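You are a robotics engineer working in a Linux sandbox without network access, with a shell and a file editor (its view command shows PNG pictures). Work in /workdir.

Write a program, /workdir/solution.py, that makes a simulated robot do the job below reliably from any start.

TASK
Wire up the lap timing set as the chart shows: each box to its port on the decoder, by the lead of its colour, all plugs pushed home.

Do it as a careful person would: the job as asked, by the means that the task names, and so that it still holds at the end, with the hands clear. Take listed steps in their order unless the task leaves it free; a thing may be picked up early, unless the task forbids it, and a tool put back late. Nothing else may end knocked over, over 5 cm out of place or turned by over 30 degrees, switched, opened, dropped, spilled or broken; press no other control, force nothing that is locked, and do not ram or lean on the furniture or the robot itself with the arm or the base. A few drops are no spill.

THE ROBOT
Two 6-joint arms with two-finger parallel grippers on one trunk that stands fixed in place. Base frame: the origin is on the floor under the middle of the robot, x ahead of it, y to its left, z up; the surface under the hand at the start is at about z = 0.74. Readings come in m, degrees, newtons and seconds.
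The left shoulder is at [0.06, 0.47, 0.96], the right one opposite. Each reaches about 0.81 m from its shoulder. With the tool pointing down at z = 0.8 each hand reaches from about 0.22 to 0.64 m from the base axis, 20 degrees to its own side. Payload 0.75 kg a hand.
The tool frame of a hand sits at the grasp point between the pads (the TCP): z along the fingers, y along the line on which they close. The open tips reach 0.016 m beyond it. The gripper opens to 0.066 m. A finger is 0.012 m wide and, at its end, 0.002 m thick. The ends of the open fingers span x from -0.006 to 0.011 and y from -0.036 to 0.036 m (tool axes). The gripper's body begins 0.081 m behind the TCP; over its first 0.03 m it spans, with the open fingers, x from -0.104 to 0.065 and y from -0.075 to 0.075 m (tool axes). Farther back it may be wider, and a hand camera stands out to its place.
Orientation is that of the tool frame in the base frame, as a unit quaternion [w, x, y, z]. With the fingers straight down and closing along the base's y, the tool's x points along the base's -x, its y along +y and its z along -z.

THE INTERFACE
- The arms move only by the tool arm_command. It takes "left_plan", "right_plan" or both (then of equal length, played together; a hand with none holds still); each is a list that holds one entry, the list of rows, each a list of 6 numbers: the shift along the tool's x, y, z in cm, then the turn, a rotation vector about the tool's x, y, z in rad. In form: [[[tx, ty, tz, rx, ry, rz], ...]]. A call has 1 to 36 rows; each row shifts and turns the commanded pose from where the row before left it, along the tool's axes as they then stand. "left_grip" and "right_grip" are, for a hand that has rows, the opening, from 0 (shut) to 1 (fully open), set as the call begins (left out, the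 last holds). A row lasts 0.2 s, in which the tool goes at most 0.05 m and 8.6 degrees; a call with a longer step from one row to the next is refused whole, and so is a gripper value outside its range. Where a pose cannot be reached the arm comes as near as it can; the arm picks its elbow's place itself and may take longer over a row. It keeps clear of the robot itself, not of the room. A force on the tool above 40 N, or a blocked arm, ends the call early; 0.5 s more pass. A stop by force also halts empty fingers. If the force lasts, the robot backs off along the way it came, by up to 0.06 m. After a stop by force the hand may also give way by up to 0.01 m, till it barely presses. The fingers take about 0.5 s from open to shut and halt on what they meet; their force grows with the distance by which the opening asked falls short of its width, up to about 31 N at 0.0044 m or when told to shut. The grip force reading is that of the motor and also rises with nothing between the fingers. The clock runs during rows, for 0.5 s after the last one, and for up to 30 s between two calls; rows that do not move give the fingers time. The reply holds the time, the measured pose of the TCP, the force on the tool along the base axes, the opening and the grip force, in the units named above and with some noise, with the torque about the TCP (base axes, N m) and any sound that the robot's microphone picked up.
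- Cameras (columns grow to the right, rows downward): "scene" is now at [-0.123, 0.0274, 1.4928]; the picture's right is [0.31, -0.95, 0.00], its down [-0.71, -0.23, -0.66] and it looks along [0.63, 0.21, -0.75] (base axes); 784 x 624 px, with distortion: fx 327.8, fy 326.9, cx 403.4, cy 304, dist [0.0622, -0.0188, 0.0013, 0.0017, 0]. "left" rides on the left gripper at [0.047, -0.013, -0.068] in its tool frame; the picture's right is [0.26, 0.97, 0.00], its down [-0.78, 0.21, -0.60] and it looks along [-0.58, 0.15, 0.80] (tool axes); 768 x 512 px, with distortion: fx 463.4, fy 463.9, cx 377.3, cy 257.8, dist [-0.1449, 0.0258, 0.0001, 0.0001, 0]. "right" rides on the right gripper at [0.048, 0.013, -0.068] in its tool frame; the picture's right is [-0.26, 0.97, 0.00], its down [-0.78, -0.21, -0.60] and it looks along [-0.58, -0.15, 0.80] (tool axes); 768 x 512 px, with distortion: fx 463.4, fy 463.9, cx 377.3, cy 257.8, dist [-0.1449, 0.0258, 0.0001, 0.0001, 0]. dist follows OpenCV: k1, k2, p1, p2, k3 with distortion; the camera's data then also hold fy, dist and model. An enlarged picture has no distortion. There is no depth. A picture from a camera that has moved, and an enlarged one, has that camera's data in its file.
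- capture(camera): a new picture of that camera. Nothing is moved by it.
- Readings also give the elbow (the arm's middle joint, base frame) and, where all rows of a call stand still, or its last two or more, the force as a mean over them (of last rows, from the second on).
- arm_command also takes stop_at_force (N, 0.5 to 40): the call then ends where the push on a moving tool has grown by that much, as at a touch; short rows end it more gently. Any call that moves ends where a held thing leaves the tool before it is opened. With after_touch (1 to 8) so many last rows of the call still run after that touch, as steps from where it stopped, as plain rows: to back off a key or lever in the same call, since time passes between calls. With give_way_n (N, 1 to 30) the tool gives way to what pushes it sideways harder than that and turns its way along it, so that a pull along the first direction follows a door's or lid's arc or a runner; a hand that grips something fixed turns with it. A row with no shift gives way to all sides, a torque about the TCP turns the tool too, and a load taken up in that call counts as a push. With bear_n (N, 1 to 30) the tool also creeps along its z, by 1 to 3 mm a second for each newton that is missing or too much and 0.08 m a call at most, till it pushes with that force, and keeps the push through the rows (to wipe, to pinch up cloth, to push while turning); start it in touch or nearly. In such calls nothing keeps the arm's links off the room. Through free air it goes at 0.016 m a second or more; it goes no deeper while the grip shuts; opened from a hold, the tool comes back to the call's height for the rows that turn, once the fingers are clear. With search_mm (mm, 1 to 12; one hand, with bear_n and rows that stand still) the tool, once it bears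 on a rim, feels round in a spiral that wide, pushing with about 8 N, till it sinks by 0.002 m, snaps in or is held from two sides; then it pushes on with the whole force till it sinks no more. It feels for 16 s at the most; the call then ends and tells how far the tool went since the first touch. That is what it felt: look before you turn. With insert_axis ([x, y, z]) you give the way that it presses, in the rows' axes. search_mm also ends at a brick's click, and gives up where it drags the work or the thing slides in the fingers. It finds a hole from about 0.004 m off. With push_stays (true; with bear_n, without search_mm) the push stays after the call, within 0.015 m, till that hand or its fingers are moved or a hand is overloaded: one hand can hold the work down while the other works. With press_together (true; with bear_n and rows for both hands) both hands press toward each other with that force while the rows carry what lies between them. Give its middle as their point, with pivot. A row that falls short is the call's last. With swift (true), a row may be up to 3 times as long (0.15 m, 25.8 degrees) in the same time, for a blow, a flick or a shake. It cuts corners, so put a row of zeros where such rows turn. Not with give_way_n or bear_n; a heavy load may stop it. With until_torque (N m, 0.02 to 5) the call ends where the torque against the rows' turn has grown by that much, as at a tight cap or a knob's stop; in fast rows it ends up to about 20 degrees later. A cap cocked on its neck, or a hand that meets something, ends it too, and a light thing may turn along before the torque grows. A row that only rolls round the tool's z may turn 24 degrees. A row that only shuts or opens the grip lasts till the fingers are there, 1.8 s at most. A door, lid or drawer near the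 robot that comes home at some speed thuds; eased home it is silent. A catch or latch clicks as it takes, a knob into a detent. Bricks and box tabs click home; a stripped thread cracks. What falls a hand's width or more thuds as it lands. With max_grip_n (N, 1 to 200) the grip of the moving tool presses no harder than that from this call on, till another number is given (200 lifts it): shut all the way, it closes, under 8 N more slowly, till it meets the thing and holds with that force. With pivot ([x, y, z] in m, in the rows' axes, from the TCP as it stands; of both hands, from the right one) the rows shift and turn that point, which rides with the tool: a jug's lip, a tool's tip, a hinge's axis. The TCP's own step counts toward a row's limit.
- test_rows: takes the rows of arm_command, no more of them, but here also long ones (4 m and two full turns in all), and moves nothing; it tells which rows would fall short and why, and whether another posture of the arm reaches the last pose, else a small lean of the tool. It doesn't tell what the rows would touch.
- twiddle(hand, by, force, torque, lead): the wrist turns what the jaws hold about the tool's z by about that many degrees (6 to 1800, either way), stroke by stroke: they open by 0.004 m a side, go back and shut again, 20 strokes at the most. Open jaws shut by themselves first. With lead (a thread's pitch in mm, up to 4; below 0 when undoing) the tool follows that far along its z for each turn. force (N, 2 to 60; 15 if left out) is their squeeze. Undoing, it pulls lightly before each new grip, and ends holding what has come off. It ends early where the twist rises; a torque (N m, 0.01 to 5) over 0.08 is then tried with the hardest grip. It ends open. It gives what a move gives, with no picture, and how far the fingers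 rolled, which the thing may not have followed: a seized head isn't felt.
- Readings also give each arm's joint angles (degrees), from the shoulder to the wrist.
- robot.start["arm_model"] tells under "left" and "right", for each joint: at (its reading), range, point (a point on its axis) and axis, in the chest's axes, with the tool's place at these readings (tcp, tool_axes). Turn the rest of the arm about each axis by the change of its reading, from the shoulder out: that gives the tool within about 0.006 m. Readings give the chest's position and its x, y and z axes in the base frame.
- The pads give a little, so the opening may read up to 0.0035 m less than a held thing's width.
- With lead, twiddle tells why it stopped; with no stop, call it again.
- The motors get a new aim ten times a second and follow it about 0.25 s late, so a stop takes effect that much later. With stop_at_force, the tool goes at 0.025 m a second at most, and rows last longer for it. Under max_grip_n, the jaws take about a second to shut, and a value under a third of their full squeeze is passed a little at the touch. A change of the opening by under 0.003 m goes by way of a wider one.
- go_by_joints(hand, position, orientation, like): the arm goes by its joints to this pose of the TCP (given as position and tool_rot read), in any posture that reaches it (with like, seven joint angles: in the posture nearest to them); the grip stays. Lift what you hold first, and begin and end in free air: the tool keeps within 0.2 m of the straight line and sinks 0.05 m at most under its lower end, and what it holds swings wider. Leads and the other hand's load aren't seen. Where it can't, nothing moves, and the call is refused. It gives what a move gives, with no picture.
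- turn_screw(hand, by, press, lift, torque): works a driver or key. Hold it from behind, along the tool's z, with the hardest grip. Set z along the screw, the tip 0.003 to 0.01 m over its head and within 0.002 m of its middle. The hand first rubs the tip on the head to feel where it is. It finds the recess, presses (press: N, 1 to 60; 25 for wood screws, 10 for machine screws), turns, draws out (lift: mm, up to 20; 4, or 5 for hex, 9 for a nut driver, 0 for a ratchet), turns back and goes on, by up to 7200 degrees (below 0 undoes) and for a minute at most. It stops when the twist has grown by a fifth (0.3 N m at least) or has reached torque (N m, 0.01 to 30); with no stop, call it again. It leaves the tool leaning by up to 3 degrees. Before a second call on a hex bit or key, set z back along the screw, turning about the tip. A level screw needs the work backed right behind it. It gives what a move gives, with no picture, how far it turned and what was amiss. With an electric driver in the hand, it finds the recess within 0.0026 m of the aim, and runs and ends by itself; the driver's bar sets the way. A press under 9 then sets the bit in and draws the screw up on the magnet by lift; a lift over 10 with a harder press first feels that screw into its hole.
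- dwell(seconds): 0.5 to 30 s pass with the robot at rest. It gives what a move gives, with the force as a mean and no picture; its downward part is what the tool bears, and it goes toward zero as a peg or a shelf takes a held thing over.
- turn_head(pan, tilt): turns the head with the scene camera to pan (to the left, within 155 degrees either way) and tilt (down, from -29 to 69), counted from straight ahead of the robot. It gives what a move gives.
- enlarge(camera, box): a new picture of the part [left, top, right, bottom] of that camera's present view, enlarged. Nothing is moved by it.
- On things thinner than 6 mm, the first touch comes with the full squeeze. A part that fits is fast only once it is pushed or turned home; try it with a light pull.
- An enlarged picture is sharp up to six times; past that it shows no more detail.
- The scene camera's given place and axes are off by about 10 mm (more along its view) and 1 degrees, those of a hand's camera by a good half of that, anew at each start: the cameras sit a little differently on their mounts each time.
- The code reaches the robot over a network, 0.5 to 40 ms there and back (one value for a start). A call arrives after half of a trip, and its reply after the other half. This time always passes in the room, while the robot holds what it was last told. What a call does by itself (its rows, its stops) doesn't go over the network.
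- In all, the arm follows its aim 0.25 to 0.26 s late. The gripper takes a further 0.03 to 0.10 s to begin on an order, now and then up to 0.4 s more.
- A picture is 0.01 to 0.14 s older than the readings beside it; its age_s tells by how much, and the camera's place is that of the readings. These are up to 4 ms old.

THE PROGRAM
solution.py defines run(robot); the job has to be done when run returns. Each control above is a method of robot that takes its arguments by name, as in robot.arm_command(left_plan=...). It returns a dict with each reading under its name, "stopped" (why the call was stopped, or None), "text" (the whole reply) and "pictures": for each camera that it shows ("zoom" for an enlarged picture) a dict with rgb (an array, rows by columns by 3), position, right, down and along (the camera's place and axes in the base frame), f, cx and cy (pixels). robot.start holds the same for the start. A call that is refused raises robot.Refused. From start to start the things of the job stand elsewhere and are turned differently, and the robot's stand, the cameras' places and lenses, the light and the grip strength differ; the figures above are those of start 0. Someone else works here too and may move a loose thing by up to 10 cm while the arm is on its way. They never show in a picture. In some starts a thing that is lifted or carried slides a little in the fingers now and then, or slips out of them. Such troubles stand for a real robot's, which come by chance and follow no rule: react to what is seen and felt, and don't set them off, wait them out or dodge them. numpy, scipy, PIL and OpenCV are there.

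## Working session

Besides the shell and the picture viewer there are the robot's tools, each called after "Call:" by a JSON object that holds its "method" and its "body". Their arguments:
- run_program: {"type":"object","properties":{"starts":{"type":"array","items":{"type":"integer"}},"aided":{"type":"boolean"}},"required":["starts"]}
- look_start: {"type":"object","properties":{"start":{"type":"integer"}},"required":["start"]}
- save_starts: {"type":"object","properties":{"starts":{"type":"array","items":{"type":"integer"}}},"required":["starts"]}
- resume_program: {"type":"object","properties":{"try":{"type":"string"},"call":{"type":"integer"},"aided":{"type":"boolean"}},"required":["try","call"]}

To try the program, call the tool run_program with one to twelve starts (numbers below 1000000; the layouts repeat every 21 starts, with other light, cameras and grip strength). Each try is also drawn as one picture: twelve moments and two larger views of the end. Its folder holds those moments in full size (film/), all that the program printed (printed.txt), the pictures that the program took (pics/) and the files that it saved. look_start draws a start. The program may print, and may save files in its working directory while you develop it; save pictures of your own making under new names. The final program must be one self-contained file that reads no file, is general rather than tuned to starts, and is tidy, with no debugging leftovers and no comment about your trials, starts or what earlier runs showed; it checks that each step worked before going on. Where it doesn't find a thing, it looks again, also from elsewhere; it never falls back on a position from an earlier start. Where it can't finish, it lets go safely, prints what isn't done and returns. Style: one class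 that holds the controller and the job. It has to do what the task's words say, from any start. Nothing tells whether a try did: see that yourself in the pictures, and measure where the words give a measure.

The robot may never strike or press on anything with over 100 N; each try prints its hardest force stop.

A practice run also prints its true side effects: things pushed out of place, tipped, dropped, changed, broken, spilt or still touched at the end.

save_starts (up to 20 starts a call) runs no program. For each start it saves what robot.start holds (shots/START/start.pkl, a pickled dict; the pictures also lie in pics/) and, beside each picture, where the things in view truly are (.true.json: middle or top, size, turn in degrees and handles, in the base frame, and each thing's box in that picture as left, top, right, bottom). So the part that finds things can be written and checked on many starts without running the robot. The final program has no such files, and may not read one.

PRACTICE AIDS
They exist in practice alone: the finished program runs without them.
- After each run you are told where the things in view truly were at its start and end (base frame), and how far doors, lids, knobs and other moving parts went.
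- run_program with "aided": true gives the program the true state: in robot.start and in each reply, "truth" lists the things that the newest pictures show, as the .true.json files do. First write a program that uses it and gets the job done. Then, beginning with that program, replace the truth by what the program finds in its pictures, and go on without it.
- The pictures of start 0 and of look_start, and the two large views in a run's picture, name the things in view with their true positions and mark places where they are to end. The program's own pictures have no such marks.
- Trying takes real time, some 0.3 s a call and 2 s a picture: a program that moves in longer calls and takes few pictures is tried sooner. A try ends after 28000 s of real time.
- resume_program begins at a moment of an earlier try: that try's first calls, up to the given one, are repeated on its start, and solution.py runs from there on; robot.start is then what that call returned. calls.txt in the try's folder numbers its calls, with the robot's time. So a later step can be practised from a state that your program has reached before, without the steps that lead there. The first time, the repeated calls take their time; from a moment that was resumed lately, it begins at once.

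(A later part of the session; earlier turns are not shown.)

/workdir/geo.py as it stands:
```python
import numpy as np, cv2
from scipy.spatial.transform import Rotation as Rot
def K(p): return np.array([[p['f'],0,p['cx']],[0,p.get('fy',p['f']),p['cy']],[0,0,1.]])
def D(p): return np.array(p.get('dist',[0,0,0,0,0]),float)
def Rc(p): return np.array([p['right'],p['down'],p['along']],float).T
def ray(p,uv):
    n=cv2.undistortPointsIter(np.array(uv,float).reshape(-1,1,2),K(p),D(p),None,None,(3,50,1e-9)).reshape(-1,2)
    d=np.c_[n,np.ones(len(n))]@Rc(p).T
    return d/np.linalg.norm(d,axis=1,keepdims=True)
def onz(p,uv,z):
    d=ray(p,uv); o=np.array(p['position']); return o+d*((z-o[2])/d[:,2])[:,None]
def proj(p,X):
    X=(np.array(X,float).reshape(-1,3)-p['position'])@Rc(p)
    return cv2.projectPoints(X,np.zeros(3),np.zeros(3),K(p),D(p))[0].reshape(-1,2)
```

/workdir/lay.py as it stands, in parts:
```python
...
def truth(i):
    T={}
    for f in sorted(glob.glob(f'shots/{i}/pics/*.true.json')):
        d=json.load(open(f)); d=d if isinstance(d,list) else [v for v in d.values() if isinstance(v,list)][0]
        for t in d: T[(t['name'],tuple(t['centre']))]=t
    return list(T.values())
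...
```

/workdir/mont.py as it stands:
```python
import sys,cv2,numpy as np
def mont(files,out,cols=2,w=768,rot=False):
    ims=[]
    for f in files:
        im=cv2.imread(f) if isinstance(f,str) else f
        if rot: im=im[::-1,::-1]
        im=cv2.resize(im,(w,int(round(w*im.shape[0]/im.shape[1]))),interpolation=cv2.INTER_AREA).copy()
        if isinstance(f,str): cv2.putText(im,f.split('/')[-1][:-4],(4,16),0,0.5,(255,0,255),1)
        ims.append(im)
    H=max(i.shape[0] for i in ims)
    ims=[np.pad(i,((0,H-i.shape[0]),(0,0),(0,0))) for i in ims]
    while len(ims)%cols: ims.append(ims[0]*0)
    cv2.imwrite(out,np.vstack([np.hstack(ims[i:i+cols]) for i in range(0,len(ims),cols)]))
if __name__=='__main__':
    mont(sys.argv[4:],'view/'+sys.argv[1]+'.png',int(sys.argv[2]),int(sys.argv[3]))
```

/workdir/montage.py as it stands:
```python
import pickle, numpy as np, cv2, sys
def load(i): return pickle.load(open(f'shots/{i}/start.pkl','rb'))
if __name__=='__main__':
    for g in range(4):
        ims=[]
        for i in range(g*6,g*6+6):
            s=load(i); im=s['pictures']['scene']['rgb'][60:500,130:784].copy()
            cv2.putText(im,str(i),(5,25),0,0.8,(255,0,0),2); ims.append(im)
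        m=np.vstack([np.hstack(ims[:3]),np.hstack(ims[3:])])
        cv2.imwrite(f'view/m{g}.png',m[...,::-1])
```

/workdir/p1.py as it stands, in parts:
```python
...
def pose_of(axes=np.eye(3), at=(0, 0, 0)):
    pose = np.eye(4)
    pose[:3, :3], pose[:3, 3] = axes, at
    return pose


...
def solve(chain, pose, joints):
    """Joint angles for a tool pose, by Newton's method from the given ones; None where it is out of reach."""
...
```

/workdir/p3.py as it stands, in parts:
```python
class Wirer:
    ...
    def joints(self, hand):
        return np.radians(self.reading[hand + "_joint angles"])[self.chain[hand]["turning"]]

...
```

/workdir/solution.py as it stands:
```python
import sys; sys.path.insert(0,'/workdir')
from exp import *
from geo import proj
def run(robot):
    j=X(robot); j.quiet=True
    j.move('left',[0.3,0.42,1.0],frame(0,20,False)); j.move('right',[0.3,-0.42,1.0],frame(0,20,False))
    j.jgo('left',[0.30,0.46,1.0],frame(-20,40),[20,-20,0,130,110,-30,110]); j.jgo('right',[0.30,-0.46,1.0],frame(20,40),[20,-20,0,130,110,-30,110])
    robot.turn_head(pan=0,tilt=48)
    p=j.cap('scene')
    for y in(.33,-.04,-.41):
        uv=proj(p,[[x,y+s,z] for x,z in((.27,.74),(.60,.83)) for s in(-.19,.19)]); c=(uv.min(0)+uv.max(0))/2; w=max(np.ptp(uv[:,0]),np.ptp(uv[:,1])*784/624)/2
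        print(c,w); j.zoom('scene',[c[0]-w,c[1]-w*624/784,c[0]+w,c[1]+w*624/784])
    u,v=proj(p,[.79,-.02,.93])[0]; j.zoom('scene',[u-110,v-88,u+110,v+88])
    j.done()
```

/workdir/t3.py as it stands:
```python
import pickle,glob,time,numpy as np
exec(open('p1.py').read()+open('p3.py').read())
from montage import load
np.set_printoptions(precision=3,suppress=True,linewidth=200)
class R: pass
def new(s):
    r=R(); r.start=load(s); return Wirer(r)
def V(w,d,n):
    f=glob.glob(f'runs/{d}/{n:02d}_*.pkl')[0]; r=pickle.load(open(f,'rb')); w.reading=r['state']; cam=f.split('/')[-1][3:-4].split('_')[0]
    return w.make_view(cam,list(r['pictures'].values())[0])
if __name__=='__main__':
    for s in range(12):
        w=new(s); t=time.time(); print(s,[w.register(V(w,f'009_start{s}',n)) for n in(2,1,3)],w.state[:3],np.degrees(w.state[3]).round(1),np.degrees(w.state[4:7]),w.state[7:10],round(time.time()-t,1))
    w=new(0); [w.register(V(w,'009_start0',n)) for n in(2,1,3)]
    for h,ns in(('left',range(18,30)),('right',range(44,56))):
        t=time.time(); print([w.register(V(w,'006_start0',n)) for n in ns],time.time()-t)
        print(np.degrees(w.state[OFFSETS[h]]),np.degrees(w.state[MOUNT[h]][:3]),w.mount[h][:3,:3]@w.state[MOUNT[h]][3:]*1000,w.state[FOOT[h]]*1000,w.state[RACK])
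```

View /workdir/start0/pics/000_scene.png

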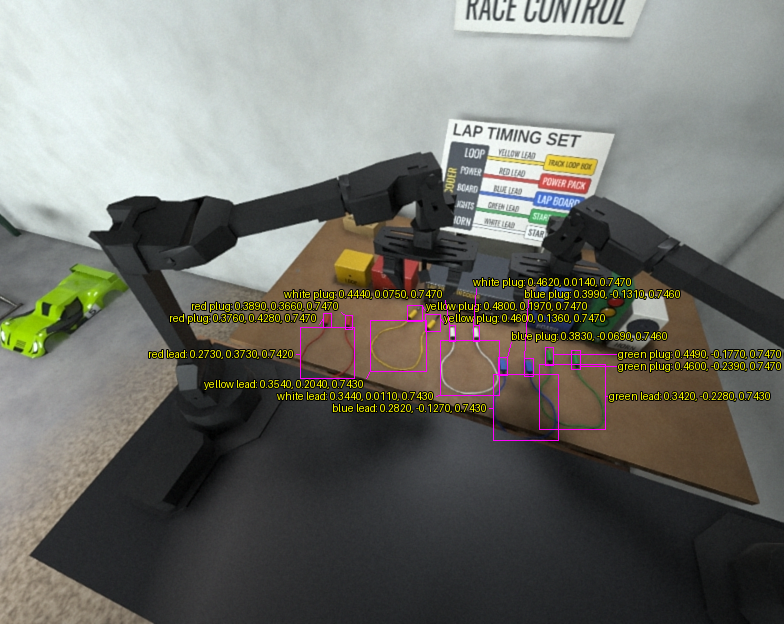

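```bash
cd /workdir && python3 lay.py && python3 -c "
from lay import *
import pprint
for t in truth(0): print({k:v for k,v in t.items() if k not in ('box',)})
" | cut -c1-700 | head -20; cat runs/008_start0/solution.py; cat runs/008_start0/printed.txt | cut -c1-260 | head -70
```

```text
{'name': 'yellow lead', 'centre': [0.354, 0.204, 0.743], 'corners': [[0.449, 0.207, 0.746], [0.329, 0.271, 0.742], [0.296, 0.161, 0.742], [0.429, 0.146, 0.746]], 'top_z': 0.746}
{'name': 'yellow plug', 'centre': [0.48, 0.197, 0.747], 'size': [0.014, 0.014, 0.07], 'yaw': -108.0, 'tilt': 90, 'foot_top_z': [0.74, 0.754]}
{'name': 'yellow plug', 'centre': [0.46, 0.136, 0.747], 'size': [0.014, 0.014, 0.07], 'yaw': -108.0, 'tilt': 90, 'foot_top_z': [0.74, 0.754]}
{'name': 'red lead', 'centre': [0.273, 0.373, 0.742], 'corners': [[0.367, 0.361, 0.746], [0.353, 0.423, 0.746], [0.213, 0.409, 0.74], [0.241, 0.31, 0.742]], 'top_z': 0.746}
{'name': 'red plug', 'centre': [0.376, 0.428, 0.747], 'size': [0.014, 0.014, 0.05], 'yaw': -78.0, 'tilt': 90, 'foot_top_z': [0.74, 0.754]}
{'name': 'red plug', 'centre': [0.389, 0.366, 0.747], 'size': [0.014, 0.014, 0.05], 'yaw': -78.0, 'tilt': 90, 'foot_top_z': [0.74, 0.754]}
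{'name': 'blue lead', 'centre': [0.282, -0.127, 0.743], 'corners': [[0.377, -0.136, 0.747], [0.361, -0.074, 0.746], [0.221, -0.093, 0.741], [0.253, -0.19, 0.744]], 'top_z': 0.747}
{'name': 'blue plug', 'centre': [0.383, -0.069, 0.746], 'size': [0.016, 0.012, 0.049], 'yaw': -76.0, 'tilt': 90, 'foot_top_z': [0.74, 0.752]}
{'name': 'blue plug', 'centre': [0.399, -0.131, 0.746], 'size': [0.016, 0.012, 0.049], 'yaw': -77.0, 'tilt': 89, 'foot_top_z': [0.74, 0.753]}
{'name': 'green lead', 'centre': [0.342, -0.228, 0.743], 'corners': [[0.436, -0.244, 0.746], [0.424, -0.181, 0.746], [0.286, -0.18, 0.742], [0.306, -0.293, 0.742]], 'top_z': 0.746}
{'name': 'green plug', 'centre': [0.449, -0.177, 0.747], 'size': [0.014, 0.014, 0.054], 'yaw': -79.0, 'tilt': 90, 'foot_top_z': [0.74, 0.754]}
{'name': 'green plug', 'centre': [0.46, -0.239, 0.747], 'size': [0.014, 0.014, 0.054], 'yaw': -80.0, 'tilt': 90, 'foot_top_z': [0.74, 0.754]}
{'name': 'white lead', 'centre': [0.344, 0.011, 0.743], 'corners': [[0.439, 0.007, 0.746], [0.42, 0.068, 0.746], [0.285, 0.051, 0.742], [0.317, -0.055, 0.742]], 'top_z': 0.746}
{'name': 'white plug', 'centre': [0.444, 0.075, 0.747], 'size': [0.014, 0.014, 0.054], 'yaw': -73.0, 'tilt': 90, 'foot_top_z': [0.74, 0.754]}
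{'name': 'white plug', 'centre': [0.462, 0.014, 0.747], 'size': [0.014, 0.014, 0.054], 'yaw': -73.0, 'tilt': 90, 'foot_top_z': [0.74, 0.754]}
import sys; sys.path.insert(0,'/workdir')
from exp2 import *
PIN=dict(yellow=.03,red=.01,blue=.009,green=.014,white=.014)
def find(j,col,near):
    T=[t for t in j.r.capture(camera='scene')['truth'] if t['name']==col+' plug']
    t=min(T,key=lambda t:np.linalg.norm(np.array(t['centre'][:2])-near[:2])); return t
def job(j,h,col,near,py,err,bear=15):
    t=find(j,col,np.array(near)); print('=====',col,t,py,err); yaw=t['yaw']+90
    d=np.array([np.cos(np.radians(yaw)),np.sin(np.radians(yaw)),0]); body=np.array(t['centre'])+(.005-PIN[col]/2)*d
    g=body-.009*d; g[2]=.755; R=frame(yaw,40); j.quiet=True
    j.tgo(h,g+[0,0,.09],R,n=1,**{h+'_grip':.5})
    j.tgo(h,g+[0,0,.025],R,n=2)
    j.tgo(h,g,R,n=3)
    j.grip(h,0); pt,Rt=j.true(h)
    tip=Rt.T@(body+(.015+PIN[col])*d-pt); ax=Rt.T@d; tip[1]=0
    j.tgo(h,g+[-.02,0,.07],R,n=1)
    R=frame(0,40); port=np.array([.527,py,.785])
    j.tgo(h,port-[.03,0,-.02]-R@tip,R,n=1)
    j.tgo(h,port+np.array(err)-[.007,0,0]-R@tip,R,n=5,tol=.0008); j.cap(h); print(find(j,col,port))
    j.quiet=False
    j.last=j.r.arm_command(**{h+'_plan':[[[0]*6]*3]},bear_n=bear,search_mm=5,insert_axis=[float(v) for v in ax]); j.say(h,'search'); j.text(); j.cmd[h]=j.pose(h)
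    pt,Rt=j.true(h); print('tip-port',pt+Rt@tip-port, j.last[h+'_mean force']); print(find(j,col,port))
    j.grip(h,.42); j.cap(h); p,R=j.cmd[h]; j.move(h,p-R[:,2]*.05); j.cap(h); print(find(j,col,port))
def run(robot):
    j=Y(robot); h='right'
    j.move('left',[0.3,0.42,1.0],frame(0,20,False))
    robot.turn_head(pan=-10,tilt=48)
    j.jgo(h,[0.42,-0.2,0.88],frame(0,40),[50,30,0,100,110,-30,110])
    job(j,h,'green',[.46,-.239],-.2684,[0,0,.002])
    job(j,h,'blue',[.399,-.131],-.1655,[0,.002,0])
    job(j,h,'green',[.449,-.177],-.0007,[0,.002,-.002])
    j.done()
move left [0.3  0.42 1.  ] err [ 0.3  1.8 -1.8] [-0.6  0.7  0.1] F [8.2, -3.9, 3.2] None 3.2 [ 14.9 -33.2 134.1  -5.   60.3  16.9] 0.066
jgo right [ 0.42 -0.2   0.88] err [ -2.3  -0.3 -15.6] [-1.4  1.6  0.4] F [6.4, 6.4, -5.9] None 7.7 [ 49.4  16.8 117.4 120.7 -34.   96. ] 0.066
===== green {'name': 'green plug', 'centre': [0.46, -0.239, 0.747], 'size': [0.014, 0.014, 0.054], 'yaw': -80.0, 'tilt': 90, 'foot_top_z': [0.74, 0.754]} -0.2684 [0, 0, 0.002]
   true err [-0.8 -0.1  1.9] [-0.4  0.4 -0.2]
   true err [-1.8 -0.6  4. ] [0.  0.2 0.3]
   true err [-2.3 -2.2 -1.1] [-0.1  0.4 -0.2]
   true err [-2.  -2.1 -1.9] [-0.4  0.3 -0. ]
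   true err [-0.2 -0.4 -1.5] [-0.2  0.1 -0.1]
   true err [ 1.9  0.6 -0.1] [-0.1 -0.1 -0.2]
   gf 31.2
   true err [-3.5 -2.  -9.1] [-1.3  1.3 -0.3]
   true err [-5.1 -1.3  1. ] [-0.4  0.8  0.6]
   true err [-6.4 -4.1  1.6] [-0.7  0.7  0.1]
   true err [ 1.4 -0.2 -0.4] [ 0.2  0.2 -0.3]
   true err [3.  1.  0.8] [ 0.3 -0.5 -0. ]
   true err [ 1.1  1.6 -0.2] [ 0.2  0.1 -0.2]
   true err [-0.4  0.2 -1.5] [-0.2  0.2  0.4]
{'name': 'green plug', 'centre': [0.493, -0.268, 0.786], 'size': [0.014, 0.014, 0.054], 'yaw': -89.0, 'tilt': 90, 'foot_top_z': [0.779, 0.793]}
search right [ 0.4906 -0.2709  0.7973] err [23.9  0.1 -6.4] [-0.5  1.4  0.4] F [1.0, 0.1, 2.5] stopped in row 3 (right hand): it sank and bears again, or is held from two sides; the commanded pose is now the measured one 28.6 [ 30.8  30.7 112.  100.2 -18.2 108
   TEXT right joints allow a turn about the tool's z of: [60.0, -280.0] | the right tool went since the first touch: [0.0132, 0.0017, 0.0004] | heard: snap | stopped in row 3 (right hand): it sank and bears again, or is held from two sides; the commanded pose 
tip-port [ 0.0168  0.0013 -0.0018] [-14.22, -4.38, 6.82]
{'name': 'green plug', 'centre': [0.517, -0.268, 0.785], 'size': [0.014, 0.014, 0.054], 'yaw': -90.0, 'tilt': 90, 'foot_top_z': [0.777, 0.792]}
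grip right [ 0.5145 -0.2708  0.7909] err [0.3 0.1 0.2] [-0.  -0.1 -0. ] F [0.9, 1.1, 1.2] None 30.0 [ 30.8  30.7 112.   99.7 -18.2 109.3] 0.0275
   gf 0.2
move right [ 0.4838 -0.2712  0.8304] err [ 0.7 -0.8 -8. ] [-0.1  0.6 -0.1] F [11.6, 6.0, -9.0] None 31.3 [ 33.   22.9 117.8 108.4 -20.1 102.2] 0.0275
{'name': 'green plug', 'centre': [0.517, -0.268, 0.785], 'size': [0.014, 0.014, 0.054], 'yaw': -90.0, 'tilt': 90, 'foot_top_z': [0.778, 0.792]}
===== blue {'name': 'blue plug', 'centre': [0.399, -0.131, 0.746], 'size': [0.016, 0.012, 0.049], 'yaw': -76.0, 'tilt': 89, 'foot_top_z': [0.74, 0.753]} -0.1655 [0, 0.002, 0]
   true err [-2.5 -7.5 -3.6] [-1.4  0.6  0.3]
   true err [ 2.1 -1.2 13.4] [ 0.2 -0.9  0.3]
   true err [-0.6 -2.4 -1.8] [-0.4  0.3 -0.3]
   true err [0.2 0.1 0.7] [-0.1 -0.2  0. ]
   gf 30.9
   true err [ 0.1 -3.2 -0.2] [-0.6  0.1  0.1]
   true err [-1.2 -1.4  9.3] [ 0.1 -0.3  0.5]
   true err [-1.2 -3.1 10.1] [-0. -0. -0.]
   true err [ 1.4 -0.3 -1. ] [-0.3 -0.1  0. ]
   true err [ 0.7  1.  -0.9] [-0.2 -0.1  0.1]
   true err [ 0.2  2.2 -1.3] [ 0.5 -0.  -0.1]
   true err [-0.9  1.  -2.5] [0.  0.2 0.3]
{'name': 'blue plug', 'centre': [0.495, -0.163, 0.782], 'size': [0.016, 0.012, 0.049], 'yaw': -90.0, 'tilt': 89, 'foot_top_z': [0.776, 0.789]}
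search right [ 0.4935 -0.1663  0.7919] err [20.6 -0.4  2.5] [-0.3  0.3  0.2] F [-1.7, -1.3, 3.3] stopped in row 3 (right hand): it sank and bears again, or is held from two sides; the commanded pose is now the measured one 51.7 [ 42.3  37.9  96.1 120.7 -28.3  
   TEXT right joints allow a turn about the tool's z of: [80.0, -270.0] | the right tool went since the first touch: [0.0052, 0.0001, -0.0001] | heard: snap | stopped in row 3 (right hand): it sank and bears again, or is held from two sides; the commanded pose
tip-port [0.012  0.0015 0.0007] [-16.69, -9.98, 6.77]
{'name': 'blue plug', 'centre': [0.514, -0.165, 0.786], 'size': [0.016, 0.012, 0.049], 'yaw': -91.0, 'tilt': 87, 'foot_top_z': [0.779, 0.793]}
grip right [ 0.5141 -0.1667  0.7944] err [0.1 0.  0.1] [ 0.1 -0.1  0. ] F [0.8, 0.2, 0.7] None 53.0 [ 42.3  37.9  96.1 120.6 -28.3  96.4] 0.0279
   gf 0.1
move right [ 0.4832 -0.1673  0.8337] err [  1.6  -1.1 -11.4] [-0.6  0.5 -0.1] F [10.9, 10.8, -9.7] None 54.4 [ 44.8  31.5 101.4 123.6 -31.   95. ] 0.0279
{'name': 'blue plug', 'centre': [0.514, -0.165, 0.786], 'size': [0.016, 0.012, 0.049], 'yaw': -90.0, 'tilt': 88, 'foot_top_z': [0.779, 0.792]}
===== green {'name': 'green plug', 'centre': [0.449, -0.176, 0.747], 'size': [0.014, 0.014, 0.054], 'yaw': -81.0, 'tilt': 90, 'foot_top_z': [0.74, 0.754]} -0.0007 [0, 0.002, -0.002]
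   true err [-0.2 -2.1 -3.7] [-0.5  0.5 -0.1]
   true err [ 1.8  2.4 15.8] [ 0.9 -0.8  0.4]
   true err [-2.3 -2.2 -3.9] [-0.4  0.6 -0.1]
   true err [-0.2 -0.4 -1.7] [-0.3  0.4  0.2]
   true err [ 1.1 -0.5 -0.8] [ 0.1  0.1 -0.4]
   true err [ 1.1 -0.6 -0.7] [-0.1 -0.1 -0.3]
   gf 31.0
   true err [-0.8 -2.2 -2.2] [-0.3  0.7 -0.1]
   true err [ 3.2 -3.3  7.7] [ 0.3 -0.2 -0.4]
   true err [-2.2 -3.2  8.3] [-0.1 -0.2 -0.3]
   true err [0.7 2.1 0.4] [ 0.1  0.1 -0. ]
   true err [1.6 1.4 0.4] [ 0.1  0.1 -0.1]
   true err [ 1.1 -0.9 -3.2] [-0.2 -0.1  0.2]
   true err [ 0.2 -1.7 -4.7] [-0.4 -0.1  0.1]
{'name': 'green plug', 'centre': [0.494, -0.001, 0.78], 'size': [0.014, 0.014, 0.054], 'yaw': -91.0, 'tilt': 90, 'foot_top_z': [0.772, 0.788]}
search right [0.4917 0.0005 0.7891] err [19.9 -0.6  0.7] [ 0.2  0.6 -0.8] F [8.5, 14.3, 0.4] stopped in row 3 (right hand): the force on the tool passed its limit at 40 N (the readings are from after the stop); the commanded pose is now the measured one 75.4 [
   TEXT right joints allow a turn about the tool's z of: [90.0, -250.0] | the right tool went since the first touch: [0.0009, 0.0003, 0.0] | stops so far: 1, the hardest at 40 N | stopped in row 3 (right hand): the force on the tool passed its limit at 40 N (t
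tip-port [ 0.0114  0.0016 -0.0019] [-15.4, -20.81, 4.08]
{'name': 'green plug', 'centre': [0.512, 0.001, 0.785], 'size': [0.014, 0.014, 0.054], 'yaw': -92.0, 'tilt': 90, 'foot_top_z': [0.777, 0.793]}
grip right [ 0.5116 -0.0001  0.7898] err [-0.2  0.2 -0.8] [ 0.1 -0.   0.1] F [9.6, 13.7, -1.7] None 76.7 [ 54.9  60.5  51.  140.3 -50.5  80.6] 0.0275
   gf 0.1
```

View /workdir/view/a.png

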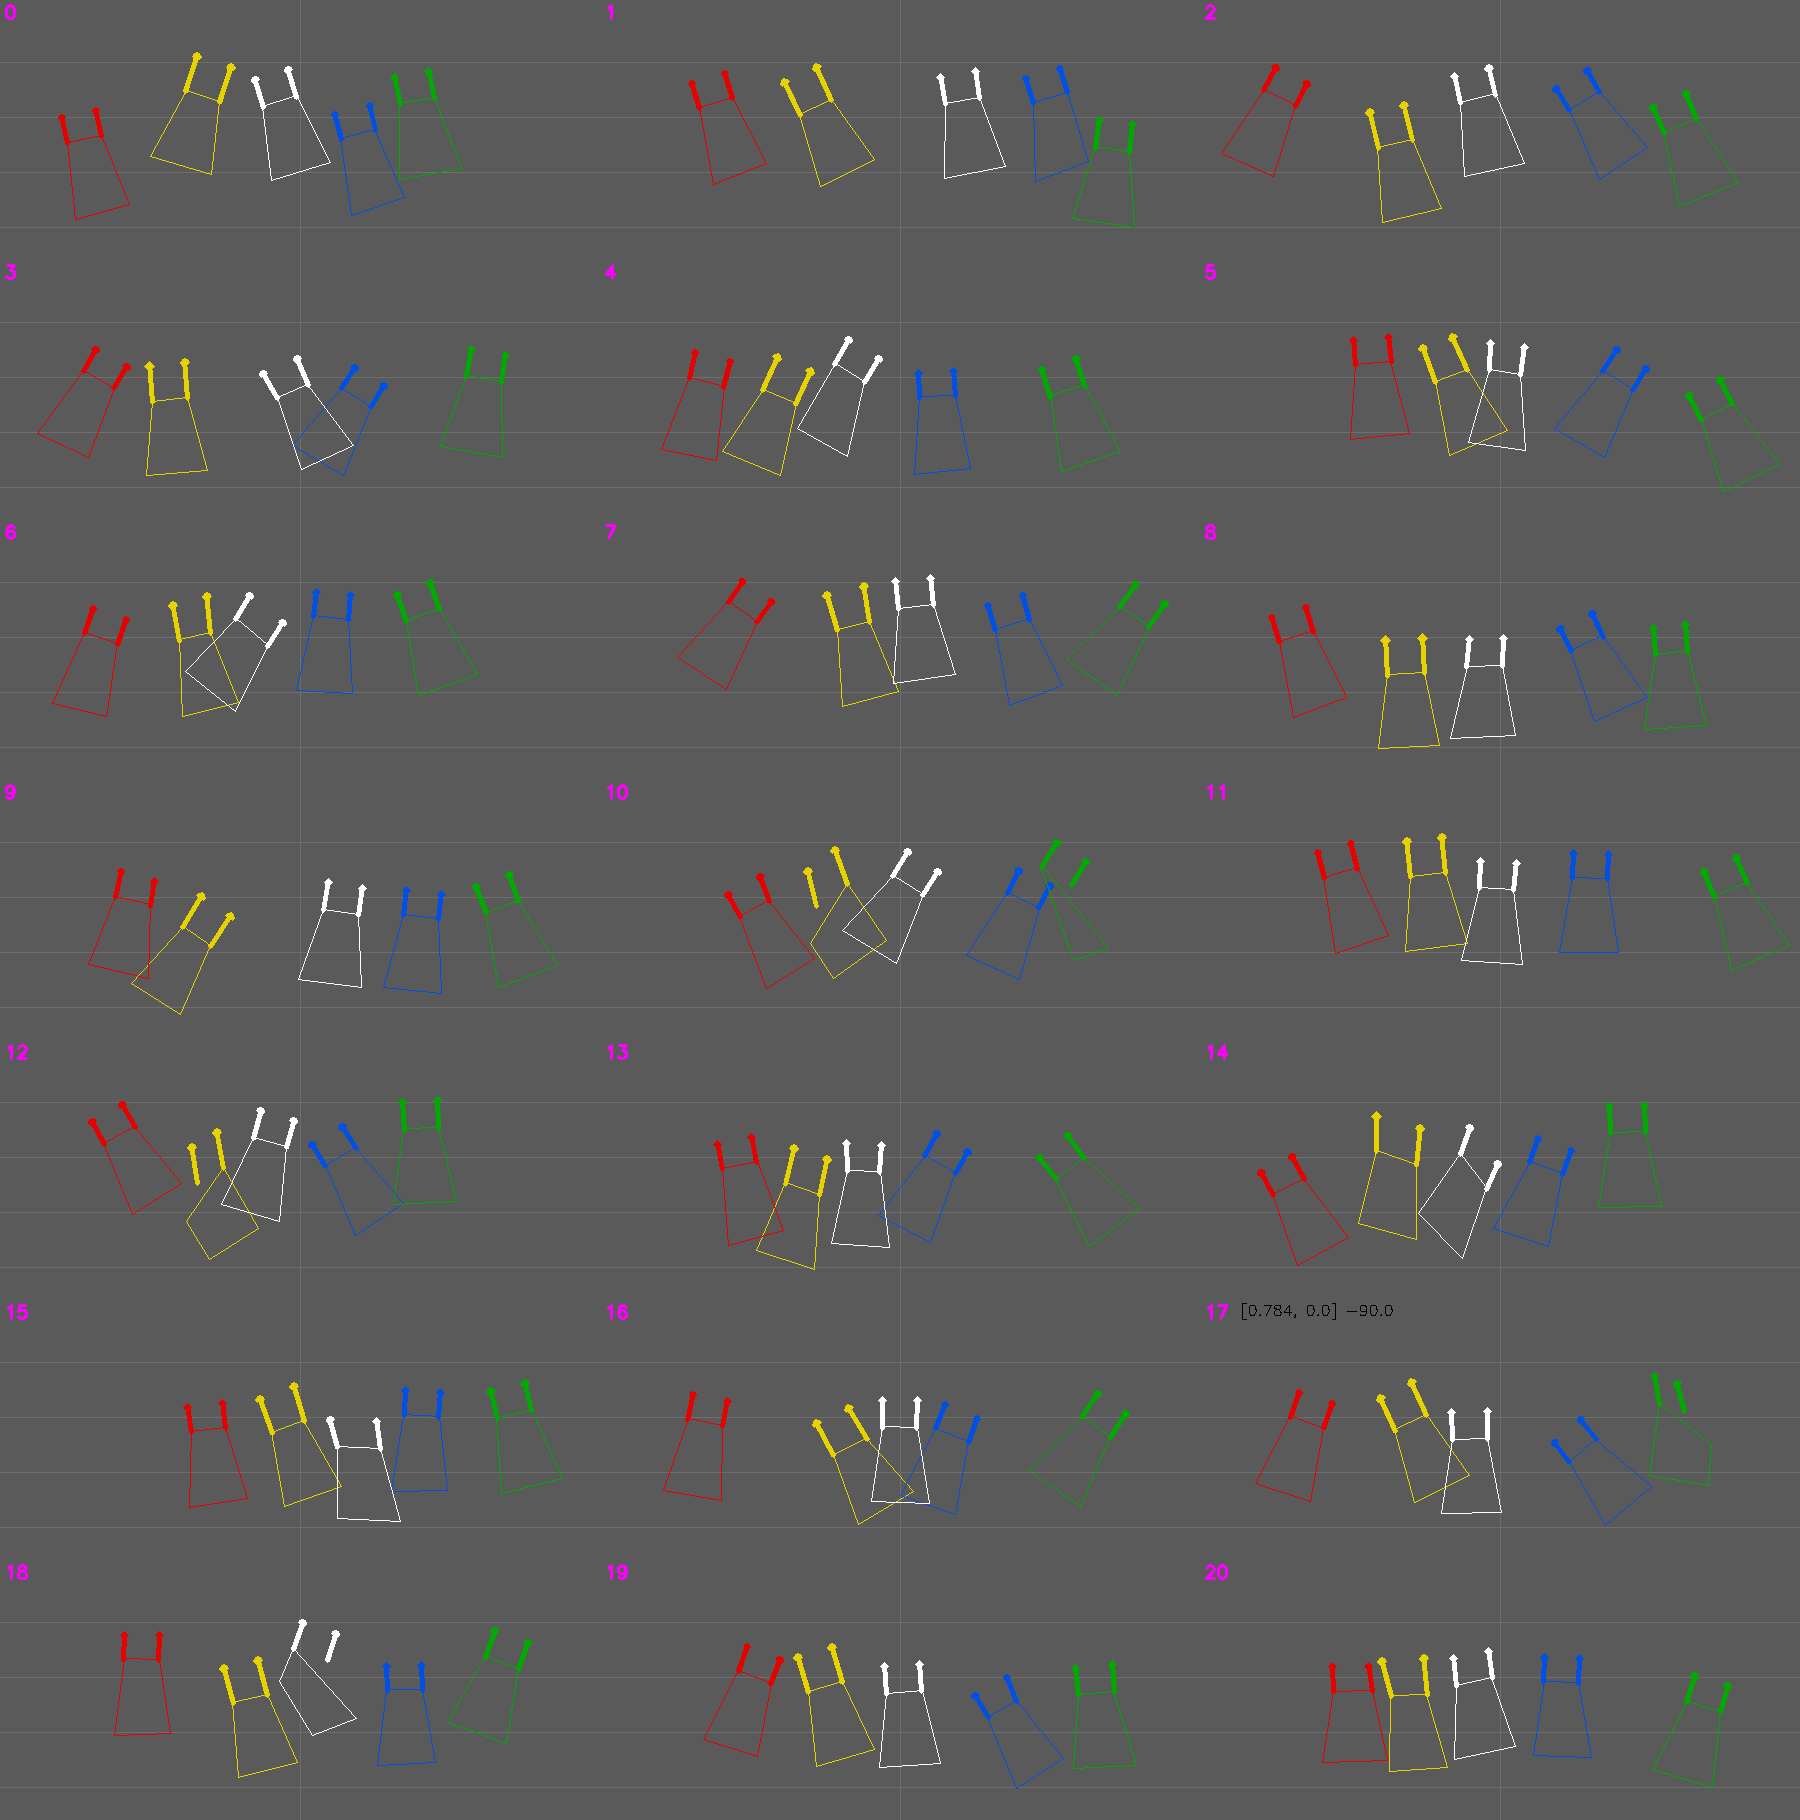

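```bash
cd /workdir && df -h . | tail -1; ls runs/008_start0/pics | head -8; ls runs/008_start0/film; head -12 runs/008_start0/calls.txt | cut -c1-200; python3 -c "
from t3 import *
w=new(0); print(np.degrees(w.chain['right']['limits']), w.chain['right']['points'], w.chain['right']['turning'])
import pickle
L=pickle.load(open('runs/008_start0/log.pkl','rb'))
for l in L:
    if l['tag']=='search': print(l['rep']['text']); print(l['rep'].keys()); break
for l in L[:40]:
    h=l['h']; w.reading=l['rep']; q=w.joints(h); a=solve(w.chain[h],pose_of(l['cmd'][1],l['cmd'][0]),q)
    print(l['tag'],np.degrees(q).round(1),np.degrees(a-q).round(2))
"
```

```text
/dev/vda        252G  2.0G   80G   3% /
000_left.json
000_left.png
000_right.json
000_right.png
000_scene.json
000_scene.png
005_scene.json
005_scene.png
00_0s.png
01_8s.png
02_18s.png
03_25s.png
04_31s.png
05_37s.png
06_48s.png
07_54s.png
08_59s.png
09_70s.png
10_75s.png
11_78s.png
1 3.2 s arm_command
2 4.5 s turn_head
3 7.7 s go_by_joints
4 7.7 s capture
5 9.2 s arm_command
6 10.8 s arm_command
7 11.9 s arm_command
8 13.0 s arm_command
9 14.1 s arm_command
10 15.2 s arm_command
11 16.5 s arm_command
12 18.1 s arm_command
[[-175.  175.]
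 [-104.   70.]
 [   2.  178.]
 [-175.  175.]
 [-105.  126.]
 [-175.  175.]] [[ 0.06  -0.47   0.912]
 [ 0.06  -0.47   0.96 ]
 [ 0.166 -0.327  1.209]
 [ 0.285 -0.167  1.219]
 [ 0.344 -0.087  1.224]
 [ 0.344 -0.088  1.119]] [0, 1, 3, 4, 5, 6]
time_s: 28.6
left_position: [0.2991, 0.4221, 0.998]
left_tool_rot: [0.169, -0.002, 0.986, -0.006]
left_wrist_force: [-2.6, 0.6, -0.6]
left_mean force: [4.38, -1.68, -0.49]
left_wrist_torque: [0.0, -0.01, -0.01]
left_finger_gap: 0.066
left_gripper_force: 0.1
left_joint angles: [14.8, -33.5, 0.0, 134.4, -4.9, 60.2, 16.8]
left_elbow: [-0.0521, 0.4998, 1.243]
right_position: [0.5145, -0.2708, 0.7909]
right_tool_rot: [-0.016, 0.945, -0.035, 0.324]
right_wrist_force: [1.0, 0.1, 2.5]
right_mean force: [-14.22, -4.38, 6.82]
right_wrist_torque: [0.27, 0.06, 0.15]
right_finger_gap: 0.0123
right_gripper_force: 31.1
right_joint angles: [30.8, 30.7, 0.0, 112.0, 100.2, -18.2, 108.7]
right_elbow: [0.236, -0.3651, 1.1869]
right joints allow a turn about the tool's z of: [60.0, -280.0]
the right tool went since the first touch: [0.0132, 0.0017, 0.0004]
chest position: [-0.0001, -0.0001, 0.9601]
chest axes: [[1.0, 0.0, 0.0002], [0.0, 1.0, 0.0], [-0.0002, 0.0, 1.0]]
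head pan, tilt: [-9.9, 48.1]
heard: snap
stopped in row 3 (right hand): it sank and bears again, or is held from two sides; the commanded pose is now the measured one
dict_keys(['stopped', 'text', 'time_s', 'left_position', 'left_tool_rot', 'left_wrist_force', 'left_mean force', 'left_wrist_torque', 'left_finger_gap', 'left_gripper_force', 'left_joint angles', 'left_elbow', 'right_position', 'right_tool_rot', 'right_wrist_force', 'right_mean force', 'right_wrist_torque', 'right_finger_gap', 'right_gripper_force', 'right_joint angles', 'right_elbow', "right joints allow a turn about the tool's z of", 'the right tool went since the first touch', 'chest position', 'chest axes', 'head pan, tilt', 'heard', 'stopped in row 3 (right hand)', 'truth'])
move [ 14.9 -33.2 134.1  -5.   60.3  16.9] [ 1.3  -0.32  0.07 -1.29 -0.01  1.46]
jgo [ 49.4  16.8 117.4 120.7 -34.   96. ] [ 0.02 -2.06  0.19 -0.52 -0.42  0.56]
move [ 36.7  16.9 122.5 106.  -16.5  99.8] [-0.07 -0.57  0.11 -0.24  0.13  0.18]
move [ 36.5  27.1 123.4  69.7 -16.9 137.6] [ 0.13 -0.05 -0.25  1.29 -0.28 -1.14]
move [ 36.5  28.  123.4  69.  -17.4 138.8] [ 0.19  0.   -0.72  0.98 -0.26 -1.05]
move [ 36.6  32.7 122.7  59.4 -19.4 148.7] [ 0.13 -0.1  -1.06  0.78 -0.12 -0.8 ]
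move [ 36.6  32.8 122.4  58.7 -19.5 149.5] [ 0.13 -0.26 -1.06  0.98  0.05 -1.03]
move [ 36.6  32.8 122.   59.9 -19.4 148.3] [ 0.11 -0.48 -0.6  -0.43  0.03  0.35]
grip [ 36.6  32.8 121.9  59.3 -19.3 148.9] [ 0.11 -0.48 -0.5   0.17 -0.07 -0.25]
move [ 39.1  19.7 126.4  91.  -17.6 117.7] [-0.3  -2.14  0.2   0.22  0.44 -0.64]
move [ 35.   22.1 122.9  95.5 -20.4 117.4] [-0.07 -0.14 -0.78  0.55 -0.34 -0.19]
move [ 32.8  26.9 119.   91.8 -19.4 119.6] [-0.    0.14 -1.22  0.77 -0.07 -0.52]
move [ 32.6  28.2 117.4  90.9 -19.3 121.1] [ 0.15 -0.06 -0.86 -0.36 -0.1   0.33]
move [ 32.6  28.2 117.3  89.  -19.3 122.7] [ 0.33 -0.22 -0.4   0.72 -0.28 -0.66]
move [ 32.8  28.2 117.4  90.6 -19.3 121.4] [ 0.24 -0.46 -0.1   0.2  -0.29 -0.41]
move [ 32.8  28.2 117.8  89.4 -19.3 122. ] [ 0.16 -0.67 -0.07  0.6  -0.31 -0.51]
search [ 30.8  30.7 112.  100.2 -18.2 108.7] [  2.16  -3.17   5.73 -10.2   -1.41  12.79]
grip [ 30.8  30.7 112.   99.7 -18.2 109.3] [ 0.02  0.07 -0.02  0.32 -0.05 -0.36]
move [ 33.   22.9 117.8 108.4 -20.1 102.2] [ 0.27 -1.25  0.26  0.78 -0.4  -0.94]
move [ 54.1  21.3 116.  115.3 -26.  100. ] [ 0.28 -0.55 -1.1   0.73 -0.21 -0.17]
move [ 54.1  29.4 116.   94.7 -23.9 122.7] [ 0.28  1.11 -0.59  1.13  0.18 -0.37]
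move [ 54.3  31.6 115.5  94.4 -23.9 124.1] [ 0.28  0.95 -0.78  0.85  0.46 -0.25]
move [ 54.4  35.5 114.7  86.5 -23.9 132.5] [ 0.24  1.07 -0.81  0.67  0.51  0.06]
grip [ 54.4  35.5 114.6  86.9 -23.7 132.4] [ 0.24  1.07 -0.71  0.27  0.31  0.16]
move [ 56.7  22.8 118.4 107.3 -26.1 111.3] [ 0.3  -0.59 -0.45  1.45 -0.2  -1.06]
move [ 46.2  29.7 105.7 116.9 -29.6 103.2] [ 0.12  0.83 -0.78  0.61 -0.46 -0.19]
move [ 44.1  34.6 101.2 116.5 -28.6 102.2] [ 0.16  0.89 -0.8  -0.12  0.03  0.4 ]
move [ 44.1  36.6 100.1 114.9 -28.3 103.9] [ 0.3   0.64 -0.56  0.09  0.04  0.43]
move [ 44.3  36.6 100.1 114.9 -28.3 104.2] [ 0.16  0.33 -0.28  0.34  0.22  0.15]
move [ 44.3  36.6 100.1 114.8 -27.9 104.7] [ 0.07  0.02  0.04  0.66  0.   -0.46]
move [ 44.3  36.6 100.3 115.  -27.9 104.1] [-0.03 -0.27  0.05  0.79 -0.3  -0.61]
search [ 42.3  37.9  96.1 120.7 -28.3  96.2] [ 1.97 -1.57  4.26 -4.9   0.1   7.29]
grip [ 42.3  37.9  96.1 120.6 -28.3  96.4] [ 0.04  0.06 -0.04  0.14 -0.05 -0.22]
move [ 44.8  31.5 101.4 123.6 -31.   95. ] [ 0.3  -1.68  0.57  0.42 -0.25 -0.44]
move [ 45.5  22.3 114.4 114.8 -23.7  98.2] [ 0.2  -1.24 -0.05  1.13 -0.25 -1.2 ]
move [ 45.6  29.5 115.1  92.6 -21.3 122.1] [ 0.1   1.25 -0.23  1.08 -0.38 -0.75]
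move [ 45.6  31.9 115.1  91.7 -21.4 123.5] [ 0.19  1.17 -0.69  0.85 -0.59 -0.53]
move [ 45.6  36.  114.   83.8 -21.6 131.8] [ 0.21  0.91 -0.53  0.44 -0.75  0.07]
move [ 45.6  36.  114.   83.4 -22.  132.9] [ 0.34  0.73 -0.39  0.3  -0.67 -0.14]
move [ 45.6  36.  114.   83.6 -22.2 132.4] [ 0.47  0.54 -0.2  -0.09 -0.46  0.28]
```

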